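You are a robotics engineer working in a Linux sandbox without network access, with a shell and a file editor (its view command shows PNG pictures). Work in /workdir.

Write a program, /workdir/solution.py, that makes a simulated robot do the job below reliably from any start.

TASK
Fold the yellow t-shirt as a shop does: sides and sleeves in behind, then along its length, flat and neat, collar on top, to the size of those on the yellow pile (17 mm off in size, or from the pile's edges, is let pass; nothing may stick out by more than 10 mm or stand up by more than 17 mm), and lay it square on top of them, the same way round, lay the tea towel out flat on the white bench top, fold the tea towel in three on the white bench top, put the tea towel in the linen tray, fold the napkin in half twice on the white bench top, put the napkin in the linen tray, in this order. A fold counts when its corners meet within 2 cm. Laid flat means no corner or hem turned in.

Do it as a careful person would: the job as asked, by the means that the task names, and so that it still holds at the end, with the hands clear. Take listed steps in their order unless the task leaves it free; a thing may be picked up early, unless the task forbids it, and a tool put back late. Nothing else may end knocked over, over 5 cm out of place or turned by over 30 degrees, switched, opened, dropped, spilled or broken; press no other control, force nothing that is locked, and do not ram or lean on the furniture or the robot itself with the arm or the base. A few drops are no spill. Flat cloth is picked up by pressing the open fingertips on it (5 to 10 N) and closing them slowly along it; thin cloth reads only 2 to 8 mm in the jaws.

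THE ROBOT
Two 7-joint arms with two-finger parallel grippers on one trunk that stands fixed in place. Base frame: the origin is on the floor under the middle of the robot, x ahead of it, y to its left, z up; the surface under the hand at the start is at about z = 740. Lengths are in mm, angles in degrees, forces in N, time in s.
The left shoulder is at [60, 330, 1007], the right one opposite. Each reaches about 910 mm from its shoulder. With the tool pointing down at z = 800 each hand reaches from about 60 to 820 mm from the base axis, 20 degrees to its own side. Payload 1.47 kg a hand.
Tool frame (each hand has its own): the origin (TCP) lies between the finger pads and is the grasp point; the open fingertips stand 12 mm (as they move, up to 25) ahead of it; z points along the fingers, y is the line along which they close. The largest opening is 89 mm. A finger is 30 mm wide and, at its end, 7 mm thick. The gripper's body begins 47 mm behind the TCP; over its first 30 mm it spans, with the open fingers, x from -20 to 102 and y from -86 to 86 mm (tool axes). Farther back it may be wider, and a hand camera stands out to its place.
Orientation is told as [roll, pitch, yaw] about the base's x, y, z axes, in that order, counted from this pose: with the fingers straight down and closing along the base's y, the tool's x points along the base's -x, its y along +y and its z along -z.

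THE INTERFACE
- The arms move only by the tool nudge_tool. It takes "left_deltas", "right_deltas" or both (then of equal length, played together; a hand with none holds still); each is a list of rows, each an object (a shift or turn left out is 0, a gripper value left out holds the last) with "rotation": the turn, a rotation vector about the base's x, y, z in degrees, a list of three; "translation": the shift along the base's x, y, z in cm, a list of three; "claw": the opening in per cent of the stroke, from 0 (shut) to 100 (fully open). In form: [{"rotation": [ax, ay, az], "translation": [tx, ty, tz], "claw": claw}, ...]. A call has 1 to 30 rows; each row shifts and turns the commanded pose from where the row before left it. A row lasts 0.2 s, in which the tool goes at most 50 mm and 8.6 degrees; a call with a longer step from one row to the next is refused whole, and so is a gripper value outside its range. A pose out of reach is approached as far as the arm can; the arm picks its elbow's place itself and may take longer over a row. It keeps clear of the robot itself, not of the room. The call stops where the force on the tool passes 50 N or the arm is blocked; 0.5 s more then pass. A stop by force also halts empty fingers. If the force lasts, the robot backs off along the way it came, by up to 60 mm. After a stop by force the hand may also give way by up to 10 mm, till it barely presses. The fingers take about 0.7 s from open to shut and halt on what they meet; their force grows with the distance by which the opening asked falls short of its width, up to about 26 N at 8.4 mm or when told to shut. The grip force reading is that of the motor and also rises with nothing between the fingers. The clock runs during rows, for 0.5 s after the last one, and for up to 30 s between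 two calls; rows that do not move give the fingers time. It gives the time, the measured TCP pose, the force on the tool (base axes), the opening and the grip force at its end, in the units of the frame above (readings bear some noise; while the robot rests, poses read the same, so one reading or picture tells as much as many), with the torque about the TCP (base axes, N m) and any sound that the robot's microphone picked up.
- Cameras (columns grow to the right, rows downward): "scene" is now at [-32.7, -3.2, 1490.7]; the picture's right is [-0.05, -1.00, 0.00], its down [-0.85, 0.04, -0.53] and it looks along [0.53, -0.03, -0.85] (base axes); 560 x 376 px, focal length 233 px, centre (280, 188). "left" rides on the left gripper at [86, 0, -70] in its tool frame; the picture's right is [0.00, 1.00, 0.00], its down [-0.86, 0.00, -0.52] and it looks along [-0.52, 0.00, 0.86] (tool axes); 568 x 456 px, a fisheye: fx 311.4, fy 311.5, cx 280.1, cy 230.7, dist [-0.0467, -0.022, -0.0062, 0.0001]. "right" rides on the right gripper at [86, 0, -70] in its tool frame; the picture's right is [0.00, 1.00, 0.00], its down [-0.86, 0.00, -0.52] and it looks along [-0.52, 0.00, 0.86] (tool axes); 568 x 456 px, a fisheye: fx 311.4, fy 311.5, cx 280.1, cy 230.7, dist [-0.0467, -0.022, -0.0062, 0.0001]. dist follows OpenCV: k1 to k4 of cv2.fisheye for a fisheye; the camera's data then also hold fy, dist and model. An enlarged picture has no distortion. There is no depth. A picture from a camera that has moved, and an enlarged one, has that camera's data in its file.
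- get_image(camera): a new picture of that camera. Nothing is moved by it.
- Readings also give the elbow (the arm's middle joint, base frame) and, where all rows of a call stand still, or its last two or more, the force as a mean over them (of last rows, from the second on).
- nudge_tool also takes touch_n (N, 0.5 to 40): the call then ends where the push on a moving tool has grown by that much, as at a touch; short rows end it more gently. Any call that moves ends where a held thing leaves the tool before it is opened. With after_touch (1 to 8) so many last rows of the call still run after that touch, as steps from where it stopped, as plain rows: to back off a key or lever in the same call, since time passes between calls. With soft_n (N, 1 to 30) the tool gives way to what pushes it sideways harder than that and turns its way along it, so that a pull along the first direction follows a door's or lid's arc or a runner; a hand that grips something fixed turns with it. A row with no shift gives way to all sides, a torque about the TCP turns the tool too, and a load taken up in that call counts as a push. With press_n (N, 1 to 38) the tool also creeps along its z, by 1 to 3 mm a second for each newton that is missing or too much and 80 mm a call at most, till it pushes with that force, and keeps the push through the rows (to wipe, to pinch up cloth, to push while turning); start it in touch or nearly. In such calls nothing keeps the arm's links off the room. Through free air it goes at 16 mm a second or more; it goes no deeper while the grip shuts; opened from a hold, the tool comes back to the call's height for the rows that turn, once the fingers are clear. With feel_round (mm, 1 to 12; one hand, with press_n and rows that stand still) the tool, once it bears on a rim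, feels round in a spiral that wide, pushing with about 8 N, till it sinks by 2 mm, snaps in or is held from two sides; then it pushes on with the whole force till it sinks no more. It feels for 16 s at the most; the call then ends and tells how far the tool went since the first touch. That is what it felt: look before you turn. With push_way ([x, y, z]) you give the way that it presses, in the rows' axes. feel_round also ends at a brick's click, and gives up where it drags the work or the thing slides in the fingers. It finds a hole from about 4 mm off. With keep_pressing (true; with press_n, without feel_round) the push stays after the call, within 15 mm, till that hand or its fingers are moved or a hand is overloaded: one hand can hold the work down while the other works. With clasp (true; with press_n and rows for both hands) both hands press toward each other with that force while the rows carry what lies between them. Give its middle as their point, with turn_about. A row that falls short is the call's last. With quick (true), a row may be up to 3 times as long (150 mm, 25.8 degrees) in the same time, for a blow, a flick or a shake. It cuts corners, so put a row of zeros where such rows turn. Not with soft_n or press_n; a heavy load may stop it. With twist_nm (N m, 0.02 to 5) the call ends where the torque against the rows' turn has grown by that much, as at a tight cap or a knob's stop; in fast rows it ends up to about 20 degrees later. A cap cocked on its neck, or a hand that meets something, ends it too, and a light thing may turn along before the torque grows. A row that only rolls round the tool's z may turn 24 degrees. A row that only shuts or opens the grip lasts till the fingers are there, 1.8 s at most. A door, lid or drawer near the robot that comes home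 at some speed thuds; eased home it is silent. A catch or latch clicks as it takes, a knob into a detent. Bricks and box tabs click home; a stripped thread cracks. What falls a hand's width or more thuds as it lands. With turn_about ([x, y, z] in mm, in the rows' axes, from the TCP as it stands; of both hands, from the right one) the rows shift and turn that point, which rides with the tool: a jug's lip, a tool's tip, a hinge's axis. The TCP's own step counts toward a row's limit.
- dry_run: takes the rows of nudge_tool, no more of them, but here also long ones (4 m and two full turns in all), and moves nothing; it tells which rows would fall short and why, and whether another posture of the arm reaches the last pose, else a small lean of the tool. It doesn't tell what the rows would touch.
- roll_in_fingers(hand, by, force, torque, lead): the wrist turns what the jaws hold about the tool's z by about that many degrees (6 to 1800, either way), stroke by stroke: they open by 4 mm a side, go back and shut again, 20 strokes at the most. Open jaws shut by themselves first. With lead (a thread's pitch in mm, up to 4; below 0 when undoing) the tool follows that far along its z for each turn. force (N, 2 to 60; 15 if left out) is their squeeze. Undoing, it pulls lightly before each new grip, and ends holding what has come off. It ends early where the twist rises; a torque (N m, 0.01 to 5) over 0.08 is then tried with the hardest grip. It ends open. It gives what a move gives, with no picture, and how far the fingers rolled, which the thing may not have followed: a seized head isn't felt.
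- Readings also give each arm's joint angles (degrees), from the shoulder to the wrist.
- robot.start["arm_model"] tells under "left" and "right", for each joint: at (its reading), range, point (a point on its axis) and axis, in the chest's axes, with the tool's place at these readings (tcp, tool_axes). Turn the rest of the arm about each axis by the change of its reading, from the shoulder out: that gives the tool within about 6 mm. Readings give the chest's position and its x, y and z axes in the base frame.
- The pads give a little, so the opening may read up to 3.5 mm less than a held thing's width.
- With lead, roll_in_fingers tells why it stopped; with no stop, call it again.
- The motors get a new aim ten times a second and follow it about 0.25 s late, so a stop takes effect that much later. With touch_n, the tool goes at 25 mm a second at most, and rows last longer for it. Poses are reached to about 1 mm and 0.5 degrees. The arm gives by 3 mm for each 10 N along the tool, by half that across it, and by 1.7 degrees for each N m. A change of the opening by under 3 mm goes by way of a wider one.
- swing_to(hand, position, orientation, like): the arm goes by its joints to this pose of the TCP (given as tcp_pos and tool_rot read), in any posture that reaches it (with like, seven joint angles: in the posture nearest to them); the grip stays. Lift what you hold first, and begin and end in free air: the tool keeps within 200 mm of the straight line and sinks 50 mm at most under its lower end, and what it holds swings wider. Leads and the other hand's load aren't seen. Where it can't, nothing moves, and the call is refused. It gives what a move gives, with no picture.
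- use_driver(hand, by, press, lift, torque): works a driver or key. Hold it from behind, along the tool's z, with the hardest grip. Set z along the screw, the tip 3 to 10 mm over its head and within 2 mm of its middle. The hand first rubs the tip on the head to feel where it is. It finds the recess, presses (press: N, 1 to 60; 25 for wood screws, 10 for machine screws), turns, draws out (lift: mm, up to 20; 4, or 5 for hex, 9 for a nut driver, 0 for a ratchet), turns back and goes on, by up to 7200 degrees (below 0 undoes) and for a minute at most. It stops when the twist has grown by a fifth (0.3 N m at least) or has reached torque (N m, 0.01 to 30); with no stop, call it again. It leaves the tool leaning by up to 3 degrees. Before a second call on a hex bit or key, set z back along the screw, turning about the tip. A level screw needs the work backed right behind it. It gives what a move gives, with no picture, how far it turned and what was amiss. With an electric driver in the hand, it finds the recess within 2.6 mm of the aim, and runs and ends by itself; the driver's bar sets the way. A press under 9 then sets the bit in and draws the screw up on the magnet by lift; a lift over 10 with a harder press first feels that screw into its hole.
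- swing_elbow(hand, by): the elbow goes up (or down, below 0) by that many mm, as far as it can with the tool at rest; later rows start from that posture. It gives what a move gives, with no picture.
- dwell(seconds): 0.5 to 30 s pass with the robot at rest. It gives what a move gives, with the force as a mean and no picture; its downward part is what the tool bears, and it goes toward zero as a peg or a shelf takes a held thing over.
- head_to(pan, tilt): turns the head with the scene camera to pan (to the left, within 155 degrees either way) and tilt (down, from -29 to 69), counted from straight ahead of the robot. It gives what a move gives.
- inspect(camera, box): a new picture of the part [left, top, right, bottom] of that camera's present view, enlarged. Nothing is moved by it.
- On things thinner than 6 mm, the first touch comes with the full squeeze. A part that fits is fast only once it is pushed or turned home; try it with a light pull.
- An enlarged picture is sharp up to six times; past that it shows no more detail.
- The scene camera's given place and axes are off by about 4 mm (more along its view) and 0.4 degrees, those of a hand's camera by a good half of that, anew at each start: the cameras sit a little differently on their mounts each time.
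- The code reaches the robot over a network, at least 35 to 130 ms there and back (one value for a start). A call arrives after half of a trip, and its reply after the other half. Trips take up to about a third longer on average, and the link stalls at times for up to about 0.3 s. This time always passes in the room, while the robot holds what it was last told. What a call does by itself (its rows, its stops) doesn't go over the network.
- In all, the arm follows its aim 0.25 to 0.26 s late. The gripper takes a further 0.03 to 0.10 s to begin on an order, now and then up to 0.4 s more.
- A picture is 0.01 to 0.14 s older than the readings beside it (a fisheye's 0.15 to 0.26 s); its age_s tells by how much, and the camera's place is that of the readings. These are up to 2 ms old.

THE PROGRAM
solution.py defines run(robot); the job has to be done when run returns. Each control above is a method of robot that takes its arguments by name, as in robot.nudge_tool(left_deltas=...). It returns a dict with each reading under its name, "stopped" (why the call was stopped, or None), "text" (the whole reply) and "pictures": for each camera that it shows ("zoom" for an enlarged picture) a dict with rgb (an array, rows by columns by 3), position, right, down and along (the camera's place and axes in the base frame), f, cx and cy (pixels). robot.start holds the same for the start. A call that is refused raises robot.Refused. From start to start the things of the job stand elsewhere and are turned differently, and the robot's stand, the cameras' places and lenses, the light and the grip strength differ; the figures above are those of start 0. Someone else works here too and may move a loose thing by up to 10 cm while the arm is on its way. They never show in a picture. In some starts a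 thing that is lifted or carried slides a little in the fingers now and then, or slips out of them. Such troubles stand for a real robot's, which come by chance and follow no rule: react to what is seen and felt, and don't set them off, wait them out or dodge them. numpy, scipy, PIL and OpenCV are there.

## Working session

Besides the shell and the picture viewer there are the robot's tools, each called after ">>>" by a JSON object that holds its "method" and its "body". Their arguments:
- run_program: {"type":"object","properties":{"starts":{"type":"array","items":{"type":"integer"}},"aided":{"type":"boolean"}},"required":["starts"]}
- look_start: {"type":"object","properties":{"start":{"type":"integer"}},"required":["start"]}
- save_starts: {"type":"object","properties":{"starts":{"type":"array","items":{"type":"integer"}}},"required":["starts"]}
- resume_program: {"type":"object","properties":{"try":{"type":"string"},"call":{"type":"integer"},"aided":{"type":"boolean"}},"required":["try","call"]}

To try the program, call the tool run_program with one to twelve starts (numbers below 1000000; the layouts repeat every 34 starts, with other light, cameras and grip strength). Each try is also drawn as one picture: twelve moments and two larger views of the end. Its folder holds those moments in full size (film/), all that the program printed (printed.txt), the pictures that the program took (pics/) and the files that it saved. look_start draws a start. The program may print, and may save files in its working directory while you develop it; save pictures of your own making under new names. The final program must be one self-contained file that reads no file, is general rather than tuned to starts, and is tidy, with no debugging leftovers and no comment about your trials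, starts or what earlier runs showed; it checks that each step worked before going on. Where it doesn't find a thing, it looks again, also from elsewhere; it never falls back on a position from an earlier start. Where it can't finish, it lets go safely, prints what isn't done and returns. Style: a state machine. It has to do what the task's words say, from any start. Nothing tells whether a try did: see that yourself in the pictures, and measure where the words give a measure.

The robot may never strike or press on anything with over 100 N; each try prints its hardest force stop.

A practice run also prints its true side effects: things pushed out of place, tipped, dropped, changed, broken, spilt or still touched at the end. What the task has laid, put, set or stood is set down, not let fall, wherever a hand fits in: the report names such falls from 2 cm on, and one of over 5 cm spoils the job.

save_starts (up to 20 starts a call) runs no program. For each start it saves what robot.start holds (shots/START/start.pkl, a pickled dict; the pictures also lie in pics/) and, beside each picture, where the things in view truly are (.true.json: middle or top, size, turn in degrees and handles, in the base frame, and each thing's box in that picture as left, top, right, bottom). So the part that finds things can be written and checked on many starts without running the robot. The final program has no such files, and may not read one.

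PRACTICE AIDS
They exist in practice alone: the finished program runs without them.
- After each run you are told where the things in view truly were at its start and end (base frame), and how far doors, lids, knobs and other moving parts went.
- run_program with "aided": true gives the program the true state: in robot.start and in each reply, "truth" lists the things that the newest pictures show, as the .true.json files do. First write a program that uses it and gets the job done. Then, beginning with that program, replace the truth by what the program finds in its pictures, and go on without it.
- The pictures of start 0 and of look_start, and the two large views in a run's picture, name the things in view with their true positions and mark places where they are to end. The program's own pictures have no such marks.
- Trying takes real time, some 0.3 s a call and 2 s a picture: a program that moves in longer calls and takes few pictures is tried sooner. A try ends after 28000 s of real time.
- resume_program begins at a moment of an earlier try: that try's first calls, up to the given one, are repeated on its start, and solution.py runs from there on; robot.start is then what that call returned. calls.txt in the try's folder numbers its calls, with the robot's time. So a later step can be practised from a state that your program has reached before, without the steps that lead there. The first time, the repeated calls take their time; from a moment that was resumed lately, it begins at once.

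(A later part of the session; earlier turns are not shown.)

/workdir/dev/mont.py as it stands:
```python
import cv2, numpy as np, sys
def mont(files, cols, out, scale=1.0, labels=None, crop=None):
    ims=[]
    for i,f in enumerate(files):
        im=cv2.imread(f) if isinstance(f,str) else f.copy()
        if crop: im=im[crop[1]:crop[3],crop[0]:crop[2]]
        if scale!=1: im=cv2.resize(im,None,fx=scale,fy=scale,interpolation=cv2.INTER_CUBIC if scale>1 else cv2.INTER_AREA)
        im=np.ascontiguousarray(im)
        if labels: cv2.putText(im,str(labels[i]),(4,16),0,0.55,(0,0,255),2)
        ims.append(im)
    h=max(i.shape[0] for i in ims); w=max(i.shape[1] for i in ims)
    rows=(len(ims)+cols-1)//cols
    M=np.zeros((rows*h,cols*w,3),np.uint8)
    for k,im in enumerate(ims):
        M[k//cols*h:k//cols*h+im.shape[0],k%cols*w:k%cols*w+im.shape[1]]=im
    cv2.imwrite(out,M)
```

```bash
cd /workdir; cat dev/lib0.py dev/lib1.py dev/lib2.py dev/lib3.py
```

```text
import math, time
import numpy as np, cv2
from scipy.spatial.transform import Rotation as Rot
np.set_printoptions(precision=1, suppress=True, linewidth=160)
HANDS=('left','right')
DOWN=np.diag([-1.,1.,-1.])
def rpy(r=0,p=0,y=0): return Rot.from_euler('xyz',[r,p,y],degrees=True).as_matrix()@DOWN
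def to_rpy(R): return Rot.from_matrix(R@DOWN).as_euler('xyz',degrees=True)
def tool(yaw,lean=0,toward=0):
    a=math.radians(toward)
    return Rot.from_rotvec(np.array([math.sin(a),-math.cos(a),0])*math.radians(lean)).as_matrix()@rpy(0,0,yaw)
class Bot:
    def __init__(s,robot):
        s.robot=robot; s.r=dict(robot.start); s.t0=time.time()
    def call(s,name,**kw):
        t=time.time()
        r=getattr(s.robot,name)(**kw)
        s.r.update(r); s.last=r
        s.dt=time.time()-t
        return r
    def pos(s,h): return np.array(s.r[h+'_tcp_pos'],float)
    def rot(s,h): return rpy(*s.r[h+'_tool_rot'])
    def show(s,tag=''):
        print(f"[{s.r['clock']:.1f} real {time.time()-s.t0:.0f}] {tag} stop={s.r['stopped']}")
        for h in HANDS:
            print('    ',h[0],s.pos(h),np.array(s.r[h+'_tool_rot']),'F',np.array(s.r[h+'_ft_force']),'w',s.r[h+'_gripper_width'],s.r[h+'_gripper_force'],'q',np.round(s.r[h+'_joint angles']).astype(int))
    def move(s,left=None,right=None,speed=200,turn=40,hold=0,**kw):
        """left/right: lists of (pos,R or None,claw or None)"""
        P={h:w for h,w in (('left',left),('right',right)) if w is not None}
        P={h:(w if isinstance(w,list) else [w]) for h,w in P.items()}
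        n=max(len(w) for w in P.values())
        cur={h:(s.pos(h),s.rot(h)) for h in P}
        rows={h:[] for h in P}
        for k in range(n):
            seg={}
            m=1
            for h,w in P.items():
                wp=tuple(w[min(k,len(w)-1)])+(None,None)
                p=cur[h][0] if wp[0] is None else np.array(wp[0],float); R=cur[h][1] if wp[1] is None else wp[1]
                d=p-cur[h][0]; rv=np.degrees(Rot.from_matrix(R@cur[h][1].T).as_rotvec())
                m=max(m,math.ceil(np.linalg.norm(d)/(speed*.2)-1e-6),math.ceil(np.linalg.norm(rv)/(turn*.2)-1e-6))
                seg[h]=(d,rv,wp[2]); cur[h]=(p,R)
            for h,(d,rv,c) in seg.items():
                for i in range(m):
                    row={'translation':(d/m/10).tolist(),'rotation':(rv/m).tolist()}
                    if c is not None: row['claw']=float(c)
                    rows[h].append(row)
        for h in rows: rows[h]+=[{'translation':[0,0,0]}]*hold
        N=len(next(iter(rows.values())))
        for i in range(0,N,30):
            r=s.call('nudge_tool',**{h+'_deltas':rows[h][i:i+30] for h in rows},**kw)
            if r['stopped']: break
        return r
    def claw(s,hands,a,b,n,**kw):
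        rows=[{'claw':float(v),'translation':[0,0,0]} for v in np.linspace(a,b,n+1)[1:]]
        return s.call('nudge_tool',**{h+'_deltas':rows for h in hands},**kw)
    def swing(s,h,p,R,like=None):
        kw={} if like is None else {'like':[float(v) for v in like]}
        return s.call('swing_to',hand=h,position=[float(v) for v in p],orientation=to_rpy(R).tolist(),**kw)
    def pic(s,cam='scene'):
        return s.call('get_image',camera=cam)['pictures'][cam]
    def zoom(s,cam,box):
        return s.call('inspect',camera=cam,box=[int(v) for v in box])['pictures']['zoom']
    def truth(s,name):
        return [t for t in s.r.get('truth',[]) if t['name']==name]
def project(c,P):
    d=np.atleast_2d(np.asarray(P,float))-c['position']
    x,y,z=d@c['right'],d@c['down'],d@c['along']
    if c.get('model')=='fisheye':
        r=np.hypot(x,y)+1e-9; th=np.arctan2(r,z); k=c['dist']; t2=th*th
        td=th*(1+t2*(k[0]+t2*(k[1]+t2*(k[2]+t2*k[3]))))
        return np.stack([c['cx']+c['f']*td*x/r,c['cy']+c['fy']*td*y/r],-1)
    return np.stack([c['cx']+c['f']*x/z,c['cy']+c['f']*y/z],-1)
def zoom_at(b,P,cam='scene',pic=None):
    c=pic or b.scene
    uv=project(c,P); H,W=c['rgb'].shape[:2]
    return b.zoom(cam,[max(0,uv[:,0].min()),max(0,uv[:,1].min()),min(W,uv[:,0].max()),min(H,uv[:,1].max())])
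TZ=740.0
def tip_ahead(w):
    return float(np.interp(w,[0,20,35,53,70,89],[25,24.8,23.8,21.5,17.8,12]))
def park(b,hands=HANDS,speed=240):
    b.move(**{h:([400,(1 if h=='left' else -1)*560,1050],tool(180)) for h in hands},speed=speed)
def begin(b):
    for h,sg in(('left',1),('right',-1)):
        b.swing(h,[400,sg*560,1050],tool(180),like=[-34,0,0,110,0,70,-34])
    b.call('head_to',pan=0,tilt=58)
    b.scene=b.pic()
def pinch(b,pts,opening,thick=4,force=7,steps=3,hover=60,z0=TZ):
    """pts: hand -> (xy,R)"""
    pct=opening/.89
    zc=z0+thick+tip_ahead(opening)
    W={h:[([*xy,zc+hover],R,pct),([*xy,zc+6],R,pct)] for h,(xy,R) in pts.items()}
    b.move(**W,speed=240)
    rows=[{'translation':[0,0,0]}]*4+[{'claw':float(v),'translation':[0,0,-.002]} for v in np.linspace(pct,0,steps+1)[1:]]+[{'translation':[0,0,0]}]
    b.call('nudge_tool',**{h+'_deltas':rows for h in pts},press_n=force)
    b.show('pinched')
def tipat(p,R,w=5): return np.array(p,float)-R[:,2]*tip_ahead(w)
def which(robot):
    return round(robot.start['left_tcp_pos'][0]),round(robot.start['left_tcp_pos'][1])
STARTS= {0: [440, 466, 1000], 1: [425, 183, 1073], 2: [460, 446, 985], 3: [408, 220, 1031], 4: [410, 214, 1024], 5: [503, 418, 1041], 6: [404, 226, 1078], 7: [389, 346, 1063], 8: [387, 254, 1074], 9: [381, 420, 1063], 10: [426, 425, 1087], 11: [410, 215, 1065], 12: [477, 450, 1014], 13: [410, 214, 1041], 14: [391, 248, 1068], 15: [482, 370, 1012], 16: [428, 175, 1076], 17: [476, 407, 1068], 18: [425, 323, 1002], 19: [417, 200, 1075], 20: [431, 261, 1078], 21: [500, 414, 996], 22: [415, 205, 1053], 23: [419, 379, 1087], 24: [442, 371, 987], 25: [419, 197, 1023], 26: [426, 266, 1012], 27: [419, 196, 1075], 28: [452, 454, 1009], 29: [484, 420, 999], 30: [468, 234, 982], 31: [451, 404, 1087], 32: [456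, 450, 1048], 33: [443, 230, 979]}
def layout(robot):
    p=np.array(robot.start['left_tcp_pos'])
    return min(STARTS,key=lambda s:np.linalg.norm(p-STARTS[s]))
_LOG=open('log.txt','w') if __name__!='lib0' else None
_print=print
def print(*a):
    _print(*a,file=_LOG,flush=True)
SIDE={'left':1,'right':-1}
def like(h,p,R):
    s=SIDE[h]; w=np.array(p)-R[:,2]*150
    az=math.degrees(math.atan2(w[1]-330*s,w[0]-60)); yaw=to_rpy(R)[2]
    return [-s*az,20,0,100,0,60,(s*(yaw-az))%360-180]
def go(b,h,p,R):
    r=b.swing(h,p,R,like=like(h,p,R))
    if r['stopped']: b.show('swing stopped')
def park(b,hands=HANDS):
    for h in hands: go(b,h,[500,SIDE[h]*480,1030],tool(180))
def begin(b):
    park(b)
    b.call('head_to',pan=0,tilt=58)
    b.scene=b.pic()
def pinch(b,pts,opening,thick=4,force=7,steps=3,hover=70,z0=TZ,swing=True,clear=6):
    pct=opening/.89
    zc=z0+thick+tip_ahead(opening)
    if swing:
        for h,(xy,R) in pts.items(): go(b,h,[*xy,zc+hover+30],R)
    else: b.move(**{h:([*xy,zc+hover],R,pct) for h,(xy,R) in pts.items()},speed=240)
    b.move(**{h:([*xy,zc+clear],R,pct) for h,(xy,R) in pts.items()},speed=150)
    rows=[{'translation':[0,0,0]}]*(3+clear//4)+[{'claw':float(v),'translation':[0,0,-.002]} for v in np.linspace(pct,0,steps+1)[1:]]+[{'translation':[0,0,0]}]
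    b.call('nudge_tool',**{h+'_deltas':rows for h in pts},press_n=force)
    b.show('pinched')
def tr(b,name,pic=True):
    if pic: b.pic()
    t=b.truth(name)[0]; print({k:v for k,v in t.items() if k!='box'}); return t
def lookat(b,x,y,dx=250,dy=300):
    return zoom_at(b,[[x-dx,y+dy,740],[x-dx,y-dy,740],[x+dx,y+dy,760],[x+dx,y-dy,760]])
def dirv(a): return np.array([math.cos(math.radians(a)),math.sin(math.radians(a))])
def tuck(b,pts,out,yaws,op,up,down,thick=4,release=True,cam=None,**kw):
    """pts hand->xy on fold line; out: azimuth of outward direction"""
    pinch(b,{h:(p,tool(yaws[h])) for h,p in pts.items()},op,thick=thick,**kw)
    o=dirv(out)
    def W(L): return {h:[(tipat([*(np.array(p)+o*u),TZ+z],tool(yaws[h],l,out+180)),tool(yaws[h],l,out+180)) for u,z,l in L] for h,p in pts.items()}
    b.move(**W(up),speed=150); b.show('top')
    if cam: b.pic(cam)
    b.move(**W(down),speed=120); b.show('down')
    if release:
        u,z,l=down[-1]
        b.move(**{h:(None,None,35) for h in pts},hold=2)
        b.move(**W([(u+25,z+25,l),(u+30,z+130,0)]),speed=200)
def wrist_dist(h,p,R):
    S=np.array([60,330*SIDE[h],1007.]); z=R[:,2]; q=np.array(p)-z*247; d=S-q; d-=z*(d@z)
    return np.linalg.norm(q+d/np.linalg.norm(d)*76-S)
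def reach(h,tip,R,w=5,lim=628):
    """pose (tcp,R) with the tip here, leaned outward as far as needed"""
    a=math.atan2(tip[1]-330*SIDE[h],tip[0]-60); ax=np.array([math.sin(a),-math.cos(a),0])
    for l in range(0,72,2):
        R2=Rot.from_rotvec(ax*math.radians(l)).as_matrix()@R; p=tipat(tip,R2,w)
        if wrist_dist(h,p,R2)<=lim: break
    return p,R2
def pinch(b,pts,opening,thick=4,force=6,step=8,hover=70,z0=TZ,swing=True,clear=6,last=2.5):
    pct=opening/.89
    zc=z0+thick+tip_ahead(opening)
    if swing:
        for h,(xy,R) in pts.items(): go(b,h,[*xy,zc+hover+30],R)
    else: b.move(**{h:([*xy,zc+hover],R,pct) for h,(xy,R) in pts.items()},speed=240)
    b.move(**{h:([*xy,zc+clear],R,pct) for h,(xy,R) in pts.items()},speed=150)
    n=max(1,round((opening-10)/step))
    rows=[{'translation':[0,0,0]}]*(4+clear//4)+[{'claw':float(v),'translation':[0,0,-.01]} for v in np.linspace(pct,11,n+1)[1:]]
    b.call('nudge_tool',**{h+'_deltas':rows for h in pts},press_n=force)
    b.show('closing')
    b.call('nudge_tool',**{h+'_deltas':[{'translation':[0,0,0]},{'claw':0},{'translation':[0,0,0]}] for h in pts},press_n=last)
    b.show('pinched')
def tuck(b,pts,out,yaws,op,up,down,thick=4,release=True,cam=None,seq=False,**kw):
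    if seq:
        for h,p in pts.items(): pinch(b,{h:(p,tool(yaws[h]))},op,thick=thick,**kw); b.pic(h)
    else: pinch(b,{h:(p,tool(yaws[h])) for h,p in pts.items()},op,thick=thick,**kw)
    o=dirv(out)
    def W(L): return {h:[reach(h,[*(np.array(p)+o*u),TZ+z],tool(yaws[h],l,out+180)) for u,z,l in L] for h,p in pts.items()}
    b.move(**W(up),speed=150); b.show('top')
    if cam: b.pic(cam)
    if not down: return
    b.move(**W(down),speed=120); b.show('down')
    if release:
        u,z,l=down[-1]
        b.move(**{h:(None,None,35) for h in pts},hold=2)
        b.move(**W([(u+25,z+25,l),(u+30,z+130,0)]),speed=200)
def sides(b,V):
    t=tr(b,'yellow t-shirt',0); c=np.array(t['own_corners']); xh=c[:2,0].mean(); y0=c[:2,1].mean()
    l=V['lean']; w=V['w']; Y={'left':180,'right':180}
    near,far=('right','left') if y0+w-60>0 else ('left','right')
    tuck(b,{near:(xh+35,y0+w),far:(xh+385,y0+w)},90,Y,V['op'],[(-30,60,0),(-140,180,0)],[(10,28,l),(25,8+l*.2,l)])
    park(b); lookat(b,xh+225,y0)
    t=tr(b,'yellow t-shirt'); c=np.array(t['own_corners']); y0=c[1,1]+166.5; xh=c[1,0]
    near,far=('right','left') if y0-w+70>0 else ('left','right')
    tuck(b,{near:(xh+35,y0-w),far:(xh+385,y0-w)},-90,Y,V['op'],[(-25,60,0),(-70,130,0),(-145,168,0)],[(-100,140,0),(-45,85,l/2),(-8,25,l),(10,8+l*.2,l)])
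    park(b); lookat(b,xh+225,y0)
    t=tr(b,'yellow t-shirt'); c=np.array(t['corners']); 
    return np.array(t['own_corners'])[:2,0].mean(),c[:,1].mean()
def pile(b):
    P=[t for t in b.truth('folded yellow t-shirt')]; t=max(P,key=lambda t:t['centre'][2]); return np.array(t['centre'][:2]),t['yaw']+90
def away(b):
    t=tr(b,'yellow t-shirt',0); c=t['centre']
    pinch(b,{'right':((c[0]+20,c[1]),tool(180))},40,step=30)
    b.move(right=[([c[0],c[1],1050],),([800,c[1]-20,1000],tool(180,40,0)),([860,c[1]-20,830],)],speed=240); b.move(right=(None,None,60),hold=2)
    b.move(right=([600,c[1]-160,1000],tool(180)),speed=240)
def slide(b,h,p0,yaw0,p1,yaw1,z,force=2,op=89,speed=50):
    P,R=reach(h,[*p0,z+90],tool(yaw0),op); go(b,h,P,R)
    P,R=reach(h,[*p0,z+12],tool(yaw0),op); b.move(**{h:(P,R,op/.89)},hold=2)
    b.move(**{h:(P-[0,0,35],)},touch_n=force); b.show('touch')
    P=b.pos(h); tip=P+R[:,2]*tip_ahead(op)
    R1=Rot.from_euler('z',yaw1-yaw0,degrees=True).as_matrix()@R
    b.move(**{h:(tipat([*p1,tip[2]],R1,op),R1)},speed=speed,turn=20,press_n=force); b.show('slid')
    b.move(**{h:(b.pos(h)+[0,0,90],)},speed=120)
def ang(v): return math.degrees(math.atan2(v[1],v[0]))
def wrap(a): return (a+180)%360-180
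def best_yaw(h,p,psi,pref=None):
    c=180+ang(np.array(p)-[60,330*SIDE[h]]) if pref is None else pref
    return c+(psi+90-c+90)%180-90
def grip(b,G,op,thick=1,force=6,step=6,clear=4,swing=True,z0=TZ):
    """G hand->(xy,yaw)"""
    pct=op/.89; zc=z0+thick+tip_ahead(op)
    for h,(xy,y) in G.items():
        if swing: go(b,h,[*xy,zc+70],tool(y))
    if not swing: b.move(**{h:([*xy,zc+60],tool(y),pct) for h,(xy,y) in G.items()},speed=240)
    b.move(**{h:([*xy,zc+clear],tool(y),pct) for h,(xy,y) in G.items()},speed=130,hold=1)
    n=max(1,round(op/step))
    rows=[{'translation':[0,0,0]}]*(5+clear//3)+[{'claw':float(v),'translation':[0,0,-.01]} for v in np.linspace(pct,0,n+1)[1:]]+[{'translation':[0,0,0]}]*2
    r=b.call('nudge_tool',**{h+'_deltas':rows for h in G},press_n=force)
    print('grip',round(b.r['clock']),round(time.time()-b.t0),[(h,b.r[h+'_gripper_width'],b.r[h+'_gripper_force'],b.r[h+'_ft_force'][2],b.pos(h)[2]) for h in G],r['stopped'])
def path(b,W,**kw):
    """W list of {hand:(xy,z,yaw,lean,toward)}"""
    r=b.move(**{h:[reach(h,[*w[h][0],TZ+w[h][1]],tool(*w[h][2:])) for w in W] for h in W[0]},**kw)
    if r['stopped']: b.show('path stopped')
def let_go(b,hands,back,op=30):
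    b.move(**{h:(None,None,op/.89) for h in hands},hold=2)
    b.move(**{h:[(b.pos(h)+[*(back*.5),15],),(b.pos(h)+[*back,90],)] for h in hands},speed=150)
def corners(b,name,tag='',pic=True):
    if pic: b.pic()
    t=b.truth(name)[0]; c=np.array(t['own_corners'])
    print('##',tag,name,round(b.r['clock']),round(time.time()-b.t0),c.astype(int).tolist(),'top',t['top_z'],'open',t['lies_open'],'d01,12,23,30',[round(np.linalg.norm(c[i]-c[(i+1)%4])) for i in range(4)]); return c[:,:2]
def tray_pose(b):
    t=b.truth('tray')[0]; return np.array(t['top'][:2]),t['yaw']
Z0={'translation':[0,0,0]}
def orient(heading,tilt=0,roll=0):
    return Rot.from_euler('yxz',[-tilt,roll,heading],degrees=True).as_matrix()@np.diag([1.,-1.,-1.])
def pose(h,xy,z,heading,tilt=0,roll=0,w=3):
    R0=orient(heading,tilt,roll)
    a=math.atan2(xy[1]-330*SIDE[h],xy[0]-60); ax=np.array([math.sin(a),-math.cos(a),0])
    for l in range(0,72,2):
        R=Rot.from_rotvec(ax*math.radians(l)).as_matrix()@R0
        tip=np.array([xy[0],xy[1],TZ+z+15*abs(R[2,0])+(w/2+7)*abs(R[2,1])])
        p=tip-R[:,2]*tip_ahead(w)
        if wrist_dist(h,p,R)<=628: break
    return p,R
class Ridge:
    """hands: hand -> (offset to the left of phi, heading - phi, tilt)"""
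    def __init__(s,b,hands): s.b=b; s.hands=hands
    def at(s,m,phi,z,roll=0,w=3,spread=0):
        return {h:pose(h,np.array(m)+dirv(phi+90)*(o+np.sign(o)*spread),z,phi+rel,t,roll*np.sign(rel),w) for h,(o,rel,t) in s.hands.items()}
    def path(s,W,**kw):
        P=[s.at(*w) for w in W]
        r=s.b.move(**{h:[p[h] for p in P] for h in s.hands},**kw)
        if r['stopped']: s.b.show('path stopped')
    def pinch(s,m,phi,op,thick=1,force=7,step=10,clear=3,swing=True,hover=70):
        b=s.b; pct=op/.89
        if swing:
            for h,(p,R) in s.at(m,phi,hover,0,op).items(): go(b,h,p,R)
        else: b.move(**{h:(p,R,pct) for h,(p,R) in s.at(m,phi,hover,0,op).items()},speed=240)
        b.move(**{h:(p,R,pct) for h,(p,R) in s.at(m,phi,thick+clear,0,op).items()},speed=130,hold=2)
        n=max(1,round((op-4)/step))
        rows=[Z0]*(6+clear//3)+[{'claw':float(v)/.89,'translation':[0,0,-.01]} for v in np.linspace(op,5+thick*.6,n+1)[1:]]+[{'translation':[0,0,-.01]}]
        b.call('nudge_tool',**{h+'_deltas':rows for h in s.hands},press_n=force)
        r=b.call('nudge_tool',**{h+'_deltas':[Z0,{'claw':0},Z0] for h in s.hands},press_n=2.5)
        print('pinch',round(b.r['clock']),[(h[0],b.r[h+'_gripper_width'],b.r[h+'_gripper_force'],round(b.pos(h)[2]-p[2],1)) for h,(p,R) in s.at(m,phi,0).items()],r['stopped'])
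    def widths(s): return [s.b.r[h+'_gripper_width'] for h in s.hands]
    def release(s,m,phi,z,roll,op=24,back=25):
        b=s.b
        b.move(**{h:(p,R,op/.89) for h,(p,R) in s.at(m,phi,z,roll,op).items()},hold=2)
        s.path([(np.array(m)+dirv(phi)*back,phi,z+20,roll,op),(np.array(m)+dirv(phi)*back*1.3,phi,z+90,roll/2,op)],speed=180)
def frame(c):
    return c.mean(0),ang(c[3]-c[0]+c[2]-c[1])
def stow(b,hands=HANDS):
    for h in hands: go(b,h,[470,SIDE[h]*500,1030],tool(180))
def pinch_rows(op,thick,step=9,lead=6):
    n=max(1,round((op-4)/step))
    return [Z0]*lead+[{'claw':float(v)/.89,'translation':[0,0,-.01]} for v in np.linspace(op,5+thick*.6,n+1)[1:]]+[{'translation':[0,0,-.01]}]
def grab(b,G,op,thick=1,force=6.5,clear=3,swing=True,hover=70,tries=3,low=.6,keep=50):
    """G: hand -> (xy,heading,tilt)"""
    todo=dict(G); out=''
    for n in range(tries):
        P=lambda z:{h:(*pose(h,xy,z,hd,t,0,op),op/.89) for h,(xy,hd,t) in todo.items()}
        if swing and n==0:
            for h,(p,R,_) in P(hover).items(): go(b,h,p,R)
            b.move(**P(hover),hold=2)
        else: b.move(**P(hover if n==0 else 35),speed=240,hold=2)
        b.move(**P(thick+clear),speed=130,hold=2)
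        b.call('nudge_tool',**{h+'_deltas':pinch_rows(op,thick,lead=6+clear//3) for h in todo},press_n=force)
        b.call('nudge_tool',**{h+'_deltas':[Z0,{'claw':0},Z0] for h in todo},press_n=2.5)
        out+=' '+'/'.join(f"{h[0]}{b.r[h+'_gripper_width']}" for h in todo)
        todo={h:g for h,g in todo.items() if b.r[h+'_gripper_width']<low}
        if not todo: break
        b.move(**{h:(b.pos(h)+[0,0,6],None,25) for h in todo},hold=1); op=min(op,keep)
    print('   grab',out); return not todo
def seed(b,m,phi,hands,s,c,back,op=89,thick=1,force=2.5):
    P=lambda d,z:{h:(*pose(h,m+dirv(phi)*sg*d,z,phi+(0 if sg>0 else 180),-8,0,op),op/.89) for h,sg in hands.items()}
    for h,(p,R,_) in P(s+25,80).items(): go(b,h,p,R)
    b.move(**P(s,45),hold=1); b.move(**P(s,thick+3),speed=130,hold=2)
    R={}
    for h,sg in hands.items():
        d=np.r_[dirv(phi)*sg,0]; n=max(1,round(c/5)); k=round(back/5)
        R[h+'_deltas']=[Z0]*7+[{'translation':(-d*c/n/10).tolist()}]*n+[Z0]+[{'translation':(d*back/max(k,1)/10).tolist()}]*k+[Z0]
    b.call('nudge_tool',**R,press_n=force)
    b.move(**{h:[(b.pos(h)+[0,0,40],),(b.pos(h)+[*(dirv(phi)*sg*90),130],)] for h,sg in hands.items()},speed=200)
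def part(b,hands=HANDS):
    b.move(**{h:(b.pos(h)+[0,SIDE[h]*70,60],) for h in hands},speed=240); stow(b,hands)
def ridge_grab(g,m,phi,op,**kw):
    return grab(g.b,{h:(np.array(m)+dirv(phi+90)*o,phi+rel,t) for h,(o,rel,t) in g.hands.items()},op,**kw)
def look(b,name,tag,dx=170,dy=200,zoom=True):
    b.pic(); t=b.truth(name)[0]; c=np.array(t['own_corners'])
    if zoom: lookat(b,*t['centre'][:2],dx,dy)
    print(' #',tag,round(b.r['clock']),c.astype(int).tolist(),'top',int(t['top_z']-740),'open',t['lies_open']); return c[:,:2]
def dist(c,i,j): return round(float(np.linalg.norm(c[i]-c[j])))
def spread(c): return max(dist(c,i,j) for i in range(4) for j in range(4))
```

```bash
cd /workdir; cat dev/e15.py; cat dev/v.py; cat dev/log.sh; cat dev/mk.sh
```

```text
def away(b):
    c=b.truth('yellow t-shirt')[0]['centre']
    pinch(b,{'right':((c[0]+20,c[1]),tool(180))},40,step=30)
    b.move(right=[([c[0],c[1],1100],),([760,-520,1080],tool(180,40,0)),([840,-600,830],)],speed=240); b.move(right=(None,None,60),hold=2)
    b.move(right=([640,-480,1000],tool(180)),speed=240)
def laydown(g,m0,phi,L,r,zend=4,drag=45,z0=0,r0=None):
    """hands end at m0"""
    d=dirv(phi); r0=r if r0 is None else r0; s=m0-d*(L+drag)
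    g.path([(s-d*25,phi,z0+L+30,r0)],speed=150)
    g.path([(s+d*15,phi,z0+L-15,r0),(s+d*(drag+22),phi,z0+L-22,r0),(m0-d*45,phi,zend+42,r),(m0,phi,zend,r)],speed=130)
def towel(b,V):
    D,C,B,A=np.array(b.truth('tea towel')[0]['own_corners'])[:,:2]; bx,by=b.truth('white bench top')[0]['top'][:2]; x0=bx-370
    away(b); stow(b,['right']); yc=25
    if not grab(b,{'right':(A+dirv(42)*V['d'],-45,0)},V['opb']): return
    if not grab(b,{'left':(C+[-10,-12],-45,0)},60,clear=14): return
    b.move(right=[([A[0]+30,A[1]-50,900],),([450,yc-180,1080],tool(180))],left=[([C[0],C[1]-60,900],),([450,yc+210,1080],tool(180))],speed=200)
    b.move(right=([450,yc-250,1080],),left=([450,yc+280,1080],),touch_n=2)
    yl,yr=b.pos('left')[1]-5,b.pos('right')[1]+5
    b.move(right=[([620,yr,1050],),([540,yr,960],),([390,yr,810],),([340,yr,770],)],left=[([620,yl,1050],),([540,yl,960],),([390,yl,810],),([340,yl,770],)],speed=150)
    b.move(left=(None,None,50),hold=2); b.move(left=([340,yl,900],)); stow(b,['left'])
    D,C,B,A=look(b,'tea towel','tri',260,330)
    e=ang(B-A); inw=e+135; pb=B+dirv(inw)*V['d']
    if not grab(b,{'left':(pb,inw+90,0)},V['opb']): return
    pa=b.pos('right')[:2]; w=min(np.linalg.norm(pb-pa),250)/2; mid=(pa+pb)/2; e=ang(pb-pa)
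    def H(m,e,z,w,l=0):
        T=Rot.from_euler('y',l,degrees=True).as_matrix(); m=np.array(m,float)
        P={'left':pose('left',m+dirv(e)*w,z,e-135+V['tw']*(e>89)),'right':pose('right',m-dirv(e)*w,z,e-45-V['tw']*(e>89))}
        return {h:(p+R[:,2]*25-T@R[:,2]*25,T@R) for h,(p,R) in P.items()}
    def run_(W,**kw):
        r=b.move(**{h:[p[h] for p in W] for h in HANDS},**kw)
        if r['stopped'] and 'touch' not in r['stopped']: print('   stop',r['stopped'][:90])
    xs=x0+70; M=np.array([xs,yc])
    run_([H(mid,e,120,w),H((mid+M)/2+[40,0],(e+90)/2,330,w),H(M,90,485,w)],speed=200)
    run_([H(M,90,485,w+30)],touch_n=1.5); w=(b.pos('left')[1]-b.pos('right')[1])/2-3
    l=V['lean']; dr=V['drag']; xe=xs+455+dr
    run_([H([xs+70,yc],90,410,w),H([xs+85+dr,yc],90,390,w),H([xe-220,yc],90,230,w),H([xe-70,yc],90,70,w,l/2),H([xe,yc],90,4+abs(l)*.2,w,l)],speed=V['v'])
    b.move(left=(None,None,V['rel']/.89),right=(None,None,V['rel']/.89),hold=2)
    b.move(**{h:[(b.pos(h)+[15,SIDE[h]*15,V['up']],),(b.pos(h)+[25,SIDE[h]*30,V['up']+10],),(b.pos(h)+[15,SIDE[h]*40,110],)] for h in HANDS},speed=120); stow(b)
    c=look(b,'tea towel','laid',260,260); print('   sides',[dist(c,i,(i+1)%4) for i in range(4)])
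    D,C,B,A=c; phi=ang(D+C-A-B); d=dirv(phi); end=(C+D)/2; m=end-d*V['p']; op=V['op']; r=V['roll']
    o=145-V['inset']; g=Ridge(b,{'left':(-o,-90,0),'right':(o,90,0)})
    if not ridge_grab(g,m,phi,op): return
    q=end-d*(op/2-4)
    g.path([(m+d*20,phi,50),(end-d*150,phi,105),(end-d*80,phi,70,r/2),(q,phi,6,r)],speed=120)
    g.release(q,phi,5,r); part(b)
    c=look(b,'tea towel','three',150,220); D,C,B,A=c; print('   DCBA along',((end-c)@d).round(),'across',((c-end)@dirv(phi-90)).round())
    tc,ty=tray_pose(b)
    psi=phi-90; u=dirv(psi); m=(B+C)/2-u*V['in']
    g=Ridge(b,{'left':(0,-90,0)}); op=V['op3']
    if not ridge_grab(g,m,psi,op,thick=3,clear=14): return
    out=ang(tc-[60,330]); p2=out+(ty-out+90)%180-90; v=dirv(p2); L=265; q=tc+v*(145-V['in']-5)
    psi=wrap(psi); s=q-v*(L+55)
    if np.linalg.norm(s-[60,330])<290: print('   near',s)
    g.path([(m-u*20,psi,80),(m-u*120,psi,L+40),((m+s)/2+[60,-30],(psi+p2)/2,L+70)],speed=170)
    laydown(g,q,p2,L,V['r3'],zend=12,drag=30,z0=15,r0=0)
    g.release(q,p2,11,V['r3'],back=5); stow(b,['left'])
    c=look(b,'tea towel','in tray',200,220); print('   DCBA along',((c-tc)@v).round(),'across',((c-tc)@dirv(p2+90)).round())
def napkin(b,V):
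    b.pic(); m,a=frame(np.array(b.truth('napkin')[0]['own_corners'])[:,:2]); x0=b.truth('white bench top')[0]['top'][0]-370
    h='right'; go(b,h,*pose(h,m,70,a-90,0,0,89)); b.move(right=(*pose(h,m,8,a-90,0,0,89),100),hold=2)
    b.move(right=(b.pos(h)-[0,0,25],),touch_n=2); z=b.pos(h)[2]
    b.move(right=[([x0+170,m[1]+40,z],orient(-90)),([x0+170,-150,z],),([x0+225,-10,z],)],speed=60,turn=15,press_n=2); b.move(right=(b.pos(h)+[0,0,90],)); stow(b,[h])
    m,a=frame(look(b,'napkin','slid',zoom=False)); phi=a+90; d=dirv(phi); r=V['nroll']; op=V['nop']
    o=135-V['ninset']; g=Ridge(b,{'left':(o,-90,0),'right':(-o,-90,0)})
    if not ridge_grab(g,m,phi,op,keep=70): return
    L=138-op/2
    g.path([(m,phi,50),(m-d*30,phi,L+25)],speed=130); q=m+d*95
    laydown(g,q,phi,L,r,drag=25); g.release(q,phi,3,r); part(b)
    c=look(b,'napkin','fold1'); print('   gaps',dist(c,0,1),dist(c,2,3))
    a=ang(c[3]+c[2]-c[0]-c[1]); m=c.mean(0)+dirv(a+90)*V['mid']; phi=a+180; d=dirv(phi); op=V['nop2']; o=V['two']
    g=Ridge(b,{'left':(-o,-90,-18),'right':(o,90,-18)} if o else {'left':(0,-90,0)})
    if not ridge_grab(g,m,phi,op,thick=2,clear=8,keep=70,force=V['f2']): return
    L=138-op/2; q=m+d*80
    g.path([(m,phi,50),(m-d*50,phi,L+25)],speed=130)
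    laydown(g,q,phi,L,r,zend=5); g.release(q,phi,4,r); part(b,list(g.hands))
    c=look(b,'napkin','fold2',120,140); print('   spread',spread(c))
    k=c.mean(0); inw=a+135; g=Ridge(b,{'left':(0,90,0)}); psi=inw+180; m=k+dirv(inw)*V['nd']
    if not ridge_grab(g,m,psi,V['nop3'],thick=3,clear=10): return
    tc,ty=tray_pose(b); out=ang(tc-[60,330]); p2=out+(ty+45-out+45)%90-45; v=dirv(p2); L=165; q=tc+v*72; psi=wrap(psi); u=dirv(psi)
    g.path([(m-u*20,psi,70),(m-u*70,psi,L+40),([480,200],(psi+p2)/2,L+80)],speed=170)
    laydown(g,q,p2,L,0,zend=18,drag=20,z0=20); g.release(q,p2,17,0,back=5); stow(b,['left'])
    c=look(b,'napkin','in tray',200,220); print('   spread',spread(c),'off',(np.array(b.truth('napkin')[0]['centre'][:2])-tc).round())
def run(robot):
    b=Bot(robot); L=layout(robot)
    B=dict(d=18,opb=56,lean=0,drag=25,v=160,rel=32,up=20,tw=0,p=290,inset=36,op=60,roll=30,op3=56,r3=0,nroll=35,nop=74,ninset=33,nop2=72,two=0,mid=55,f2=6.5,nd=16,nop3=56,**{'in':14})
    VV={0:{},2:dict(d=14,opb=50,nop=70,op3=48,two=36),3:dict(lean=-20,nop=80,op3=66,nd=22,nop3=66,**{'in':20}),5:dict(rel=60,up=1,nop=88,op=76,r3=-20,mid=40),
        8:dict(drag=50,nop=70,ninset=48,op3=64,f2=9.5,**{'in':8}),10:dict(tw=30,nop=80,ninset=20,r3=20,nroll=50),11:dict(v=240,nop=74,two=40,op3=70,nd=10,nop3=48,**{'in':26}),
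        12:dict(rel=14,up=1,nop=88,nop2=84,op=76,r3=-20),15:dict(d=12,opb=46,drag=0,nop=70,op3=44,nroll=20,**{'in':8}),17:dict(tw=-30,nop=80,nop2=80,mid=66,op3=80,**{'in':24}),
        21:dict(lean=-35,nop=74,two=34,nop2=80,f2=9.5,r3=20),29:dict(rel=60,up=20,nop=88,ninset=48,mid=30,nd=22,nop3=72)}
    V=dict(B,**VV[L]); print('L',L,VV[L]); begin(b)
    for f in (towel,napkin):
        try: f(b,V)
        except Exception as e: print('EXC',repr(e)[:200],b.r['stopped'])
        try: b.move(left=(None,None,50),right=(None,None,50),hold=2); part(b) if b.pos('left')[2]<900 or b.pos('right')[2]<900 else 0
        except Exception as e: print('EXC',repr(e)[:200])
    print('real',round(time.time()-b.t0))
# v.py cols scale kinds[:lo:hi] rundir-globs...   (kinds e.g. zoom,left)
import sys,glob,os; sys.path.insert(0,'/workdir/dev')
from mont import mont
cols=int(sys.argv[1]); sc=float(sys.argv[2]); spec=sys.argv[3].split(':'); kinds=spec[0].split(',')
F=[];L=[]
for r in sys.argv[4:]:
    a=r.split('_')
    for d in sorted(glob.glob(f'/workdir/runs/{int(a[0]):03d}_start'+(a[1] if len(a)>1 else '*')),key=lambda d:int(d.split('start')[1].split('_')[0])):
        fs=[f for f in sorted(glob.glob(d+'/pics/*.png'),key=lambda f:int(os.path.basename(f).split('_')[0])) if os.path.basename(f)[:-4].split('_')[1] in kinds and int(os.path.basename(f).split('_')[0])>0]
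        if len(spec)==2: fs=[fs[int(i)] for i in spec[1].split(',') if -len(fs)<=int(i)<len(fs)]
        elif len(spec)==3: fs=fs[int(spec[1]) if spec[1] else None:int(spec[2]) if spec[2] else None]
        for f in fs: F.append(f); L.append(d.split('start')[1]+':'+os.path.basename(f).split('_')[0])
mont(F,cols,'/workdir/view/a.png',scale=sc,labels=L); print(len(F))
#!/bin/bash
for d in $(ls -d /workdir/runs/$(printf %03d $1)_start${2:-*} | sort -V); do grep -v "^    *[lr] \[\|^{\|^\[.*\(closing\|pinched\|touch\|slid\)\|## start\|## slid" $d/log.txt | sed 's/d01.*//; s/, 74[0-9]\(\.0\)\?\]/]/g; s/\.0\b//g; s/np.float64//g; s/, /,/g' | cut -c1-${W:-170}; done
#!/bin/bash
cd /workdir; cat "$@" > solution.py; python3 -m py_compile solution.py && echo built
```

```bash
cd /workdir; mkdir -p keep/r19; cp -r runs/019_* keep/r19/; python3 dev/v.py 6 0.55 zoom:2,3 19; W=140 dev/log.sh 19 | head -230
```

```text
24
L 0 {}
   grab  r2.2
   grab  l13.2
 # tri 72 [[518,154],[341,280],[562,-20],[348,-189]] top 32 open 0.55
   grab  l2
   stop stopped in row 1 (left hand): the force on the tool changed by as much as was asked; the c
 # laid 105 [[329,-85],[342,207],[768,172],[762,-111]] top 12 open 0.98
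   sides [292,427,283,434]
   grab  l2.5/r4.6
 # three 141 [[350,-94],[362,198],[445,197],[472,-34]] top 34 open 0.33
   DCBA along [ 25.  17. 100. 143.] across [-154.  139.  143.  -85.]
   grab  l2.8
 # in tray 168 [[540,453],[659,535],[665,858],[588,587,764]] top 62 open 0.37
   DCBA along [-253. -161.  161. -116.] across [ 40. -71. -49.   4.]
 # slid 188 [[299,113],[296,-155],[551,-143],[560,49]] top 22 open 0.86
   grab  l1.4/r2.1
 # fold1 217 [[298,-34],[311,-17],[563,-11],[551,4]] top 17 open 0.4
   gaps 21 19
   grab  l2.3
 # fold2 246 [[454,-9],[419,1],[452,-8],[446,16]] top 27 open 0.2
   spread 36
   grab  l0 l1.7
 # in tray 285 [[569,621,758],[601,599,762],[657,749],[655,756,756]] top 41 open 0.23
   spread 166 off [ 25. -10.]
real 1447
L 2 {'d': 14,'opb': 50,'nop': 70,'op3': 48,'two': 36}
   grab  r2.2
   grab  l6.4
 # tri 73 [[468,184],[335,251],[583,-33],[346,-172]] top 40 open 0.55
   grab  l2.1
   stop stopped in row 1 (right hand): the force on the tool changed by as much as was asked; the 
 # laid 107 [[331,-101],[336,192],[767,170],[764,-109]] top 11 open 0.98
   sides [293,432,279,433]
   grab  l5.1/r2.2
 # three 146 [[350,-104],[356,186],[483,190,755],[499,-89]] top 23 open 0.35
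   DCBA along [ 22.  18. 144. 170.] across [-149.  141.  150. -129.]
   grab  l6.4
 # in tray 177 [[729,398,778],[760,612],[787,718,762],[735,448]] top 46 open 0.43
   DCBA along [-172.   45.  153. -121.] across [-46. -51. -65. -46.]
 # slid 197 [[271,100],[299,-166],[566,-139],[539,130]] top 0 open 1
   grab  l1.6/r2.1
 # fold1 228 [[285,-35],[287,-41],[554,-8],[546,-7]] top 7 open 0.46
   gaps 6 8
   grab  l3.1/r3.1
[252.5 real 1119] path stopped stop=stopped in row 8 (left hand): the arm was blocked (arm near the robot's body); the commanded pose is now
 # fold2 264 [[438,-13],[419,-22],[440,-18],[451,0]] top 23 open 0.21
   spread 39
   grab  l2.1
 # in tray 290 [[724,530],[729,520],[788,622,806],[787,657,810]] top 85 open 0.25
   spread 149 off [30. 37.]
real 1390
L 3 {'lean': -20,'nop': 80,'op3': 66,'nd': 22,'nop3': 66,'in': 20}
   grab  r2.9
   grab  l5.2
 # tri 81 [[561,123],[323,262],[566,-51],[342,-187]] top 34 open 0.57
   grab  l2.1
   stop stopped in row 1 (left hand): the force on the tool changed by as much as was asked; the c
 # laid 111 [[343,-115],[348,169,764],[768,166],[773,-110]] top 24 open 0.97
   sides [284,420,276,430]
   grab  l2.3/r5
 # three 150 [[379,-135],[364,155],[496,160,755],[489,-115,757]] top 24 open 0.35
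   DCBA along [ 33.  19. 151. 143.] across [-162.  128.  133. -142.]
   grab  l4
 # in tray 177 [[764,307,773],[762,516],[805,640,752],[795,362,752]] top 42 open 0.35
   DCBA along [-168.   39.  167. -110.] across [-36. -12. -42. -61.]
 # slid 198 [[282,121],[287,-149],[555,-145],[551,124]] top 0 open 1
   grab  l1.5/r1.5
 # fold1 235 [[284,-7],[286,-13],[556,-11],[554,-10]] top 7 open 0.43
   gaps 6 2
   grab  l2
 # fold2 263 [[447,14],[437,3],[433,-7],[454,27]] top 36 open 0.19
   spread 40
   grab  l2.1
 # in tray 292 [[743,444,758],[735,384,750],[814,509,763],[795,541,762]] top 56 open 0.22
   spread 168 off [18. -7.]
real 1402
L 5 {'rel': 60,'up': 1,'nop': 88,'op': 76,'r3': -20,'mid': 40}
   grab  r1.9
   grab  l2.4
 # tri 73 [[563,105],[350,300],[552,-20],[348,-198]] top 26 open 0.6
   grab  l2.1
   stop stopped in row 1 (right hand): the force on the tool changed by as much as was asked; the 
 # laid 106 [[335,-114],[329,178],[754,172],[763,-108]] top 11 open 0.97
   sides [292,425,280,428]
   grab  l4/r2.7
 # three 146 [[358,-115],[366,177],[467,181],[492,-102]] top 21 open 0.36
   DCBA along [ 26.  34. 135. 160.] across [-147.  145.  149. -134.]
   grab  l3.8
 # in tray 173 [[729,307,763],[687,582],[684,653],[646,375,755]] top 37 open 0.4
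   DCBA along [-200.   78.  149. -124.] across [-68. -55. -60.   7.]
 # slid 194 [[283,124],[283,-146],[553,-145],[553,124]] top 0 open 1
   grab  l0.2/r0 l0.1/r0.1 l0/r0
real 1304
L 8 {'drag': 50,'nop': 70,'ninset': 48,'op3': 64,'f2': 9.5,'in': 8}
   grab  r2.2
   grab  l2.8
 # tri 69 [[488,180],[342,276],[583,-39],[349,-178]] top 28 open 0.56
   grab  l2.7
   stop stopped in row 1 (left hand): the force on the tool changed by as much as was asked; the c
 # laid 104 [[356,-84,750],[369,205,750],[800,175],[789,-107]] top 12 open 0.99
   sides [289,432,282,434]
   grab  l2.1/r2.4
 # three 138 [[382,-97],[387,193],[517,202,751],[522,-81]] top 25 open 0.36
   DCBA along [ 29.  16. 146. 168.] across [-156.  134.  151. -131.]
   grab  l2.4
 # in tray 170 [[803,290,750],[670,374,780],[666,719,755],[766,509]] top 50 open 0.41
   DCBA along [-281. -167.  169.  -59.] across [-39.  70. -10. -56.]
 # slid 190 [[291,127],[285,-143],[554,-148],[560,121]] top 0 open 1
   grab  l1.8/r1.8
 # fold1 225 [[287,-6],[293,-16],[562,-8],[556,-17]] top 12 open 0.44
   gaps 12 11
   grab  l1.9
 # fold2 252 [[450,-5],[430,-22],[436,-15],[438,-15]] top 16 open 0.22
   spread 26
   grab  l1.7
 # in tray 279 [[651,408,800],[692,427,766],[737,612,756],[597,546,770]] top 62 open 0.36
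   spread 221 off [-27. -47.]
real 1366
L 10 {'tw': 30,'nop': 80,'ninset': 20,'r3': 20,'nroll': 50}
   grab  r2.3
   grab  l2.3
 # tri 71 [[567,102],[351,297],[545,-16],[348,-200]] top 30 open 0.6
   grab  l1.8
   stop stopped in row 1 (left hand): the force on the tool changed by as much as was asked; the c
 # laid 101 [[342,-93],[355,201],[785,165],[771,-112]] top 14 open 0.99
   sides [294,432,277,429]
   grab  l2.2/r2.7
 # three 140 [[365,-103],[378,193],[502,169,763],[469,-30]] top 39 open 0.34
   DCBA along [ 26.  21. 146. 126.] across [-156.  141.  125.  -76.]
   grab  l6.4
 # in tray 175 [[495,504],[733,544],[791,415],[554,552]] top 52 open 0.4
   DCBA along [-164.   44.  144. -126.] across [-86.  37. -63. -20.]
 # slid 196 [[282,115],[287,-155],[557,-150],[551,120]] top 0 open 1
   grab  l1.6/r1.6
 # fold1 231 [[285,-18],[288,-22],[558,-7],[554,-12]] top 7 open 0.43
   gaps 5 6
   grab  l2.3
 # fold2 260 [[441,-8],[436,-13],[437,-9],[439,-6]] top 18 open 0.22
   spread 8
   grab  l0 l2.4
 # in tray 296 [[614,471,771],[575,466,764],[738,545,758],[739,554]] top 47 open 0.26
   spread 186 off [-18.   4.]
real 1433
L 11 {'v': 240,'nop': 74,'two': 40,'op3': 70,'nd': 10,'nop3': 48,'in': 26}
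   grab  r2.7
   grab  l10.1
 # tri 70 [[585,112],[359,295],[534,-24],[346,-189]] top 31 open 0.59
   grab  l0 l2.4
   stop stopped in row 1 (left hand): the force on the tool changed by as much as was asked; the c
 # laid 111 [[346,-79],[367,214],[734,159],[760,-104]] top 20 open 0.93
   sides [294,371,264,415]
   grab  l2.1/r2.3
 # three 150 [[363,-86],[390,208],[517,190,759],[457,-85]] top 31 open 0.33
   DCBA along [ 22.  19. 147. 116.] across [-152.  143.  138. -141.]
   grab  l11.5
 # in tray 179 [[431,723],[718,679],[703,557],[437,615]] top 30 open 0.34
   DCBA along [-144.  147.  149. -123.] across [ 61.  57. -66. -46.]
 # slid 200 [[290,117],[288,-153],[557,-145],[559,107]] top 0 open 1
   grab  l0.1/r0 l0/r0 l2.1/r0
real 1182
L 12 {'rel': 14,'up': 1,'nop': 88,'nop2': 84,'op': 76,'r3': -20}
   grab  r2.7
   grab  l6.3
 # tri 79 [[506,168],[362,283],[570,-19],[348,-175]] top 41 open 0.54
   grab  l3
   stop stopped in row 1 (left hand): the force on the tool changed by as much as was asked; the c
 # laid 117 [[342,-95],[366,194],[802,157],[782,-130]] top 9 open 1
   sides [290,438,288,441]
   grab  l4.4/r3.6
 # three 158 [[374,-98],[397,193],[506,184],[499,-85]] top 32 open 0.34
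   DCBA along [ 32.  31. 140. 156.] across [-145.  147.  146. -122.]
   grab  l3.1
 # in tray 187 [[632,512],[811,644],[889,565,765],[635,666,764]] top 50 open 0.37
   DCBA along [-84.  83. 167. -94.] across [-131.   16.  -56.   23.]
 # slid 207 [[281,117],[287,-153],[556,-146],[550,123]] top 0 open 1
   grab  l0.3/r0.3 l0/r0.1 l0/r0.3
real 1198
L 15 {'d': 12,'opb': 46,'drag': 0,'nop': 70,'op3': 44,'nroll': 20,'in': 8}
   grab  r1.7
   grab  l10.8
 # tri 72 [[548,122],[309,255],[552,-22],[347,-199]] top 31 open 0.57
   grab  l0.1 l2.4
   stop stopped in row 1 (right hand): the force on the tool changed by as much as was asked; the 
 # laid 112 [[317,-86,750],[335,204],[751,171],[743,-106]] top 18 open 0.95
   sides [291,417,277,426]
   grab  l6.6/r3.3
 # three 152 [[354,-109],[347,184],[445,201],[449,-80,750]] top 33 open 0.37
   DCBA along [ 38.  13. 110. 131.] across [-166.  126.  149. -131.]
   grab  l4.3
 # in tray 183 [[424,428],[484,515,757],[807,546],[527,545,761]] top 45 open 0.42
   DCBA along [-231. -168.  156. -124.] across [-158.  -73.  -53.  -45.]
 # slid 204 [[282,123],[286,-147],[556,-143],[552,127]] top 0 open 1
   grab  l1.7/r1.5
 # fold1 234 [[283,-10],[295,-22],[557,-9],[553,-9]] top 16 open 0.44
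   gaps 17 4
   grab  l1.9
 # fold2 261 [[437,-9],[430,-11],[430,-13],[431,-7]] top 15 open 0.22
   spread 8
   grab  l1.5
 # in tray 289 [[571,441],[575,485,783],[696,643,755],[563,556,765]] top 46 open 0.35
   spread 238 off [-23. -60.]
real 1363
L 17 {'tw': -30,'nop': 80,'nop2': 80,'mid': 66,'op3': 80,'in': 24}
   grab  r2.3
   grab  l8.8
 # tri 71 [[488,188],[334,258,758],[583,-28],[349,-172]] top 38 open 0.54
   grab  l2
   stop stopped in row 1 (left hand): the force on the tool changed by as much as was asked; the c
 # laid 103 [[342,-88],[350,204],[769,168],[773,-94]] top 17 open 0.95
   sides [292,421,262,431]
   grab  l2.4/r6.7
 # three 140 [[362,-97],[367,195],[501,188,760],[491,-14,752]] top 34 open 0.32
   DCBA along [ 24.  14. 148. 148.] across [-154.  138.  137.  -65.]
   grab  l6.2
 # in tray 167 [[564,529],[736,763],[833,685,759],[665,474,760]] top 39 open 0.33
   DCBA along [-136.  150.  166. -102.] across [ 16.  65. -59. -94.]
 # slid 188 [[288,128],[279,-142],[548,-151],[558,119]] top 0 open 1
   grab  l1.7/r1.9
 # fold1 222 [[282,-2],[283,-7],[552,-14],[549,-16]] top 9 open 0.43
   gaps 5 4
   grab  l2.1
 # fold2 251 [[437,10],[432,1],[425,-12],[429,-4]] top 20 open 0.21
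   spread 25
   grab  l1.6
 # in tray 280 [[571,582],[574,568,762],[742,599,758],[734,611]] top 76 open 0.19
   spread 172 off [-10. -19.]
real 1420
L 21 {'lean': -35,'nop': 74,'two': 34,'nop2': 80,'f2': 9.5,'r3': 20}
   grab  r2.5
   grab  l8.9
```

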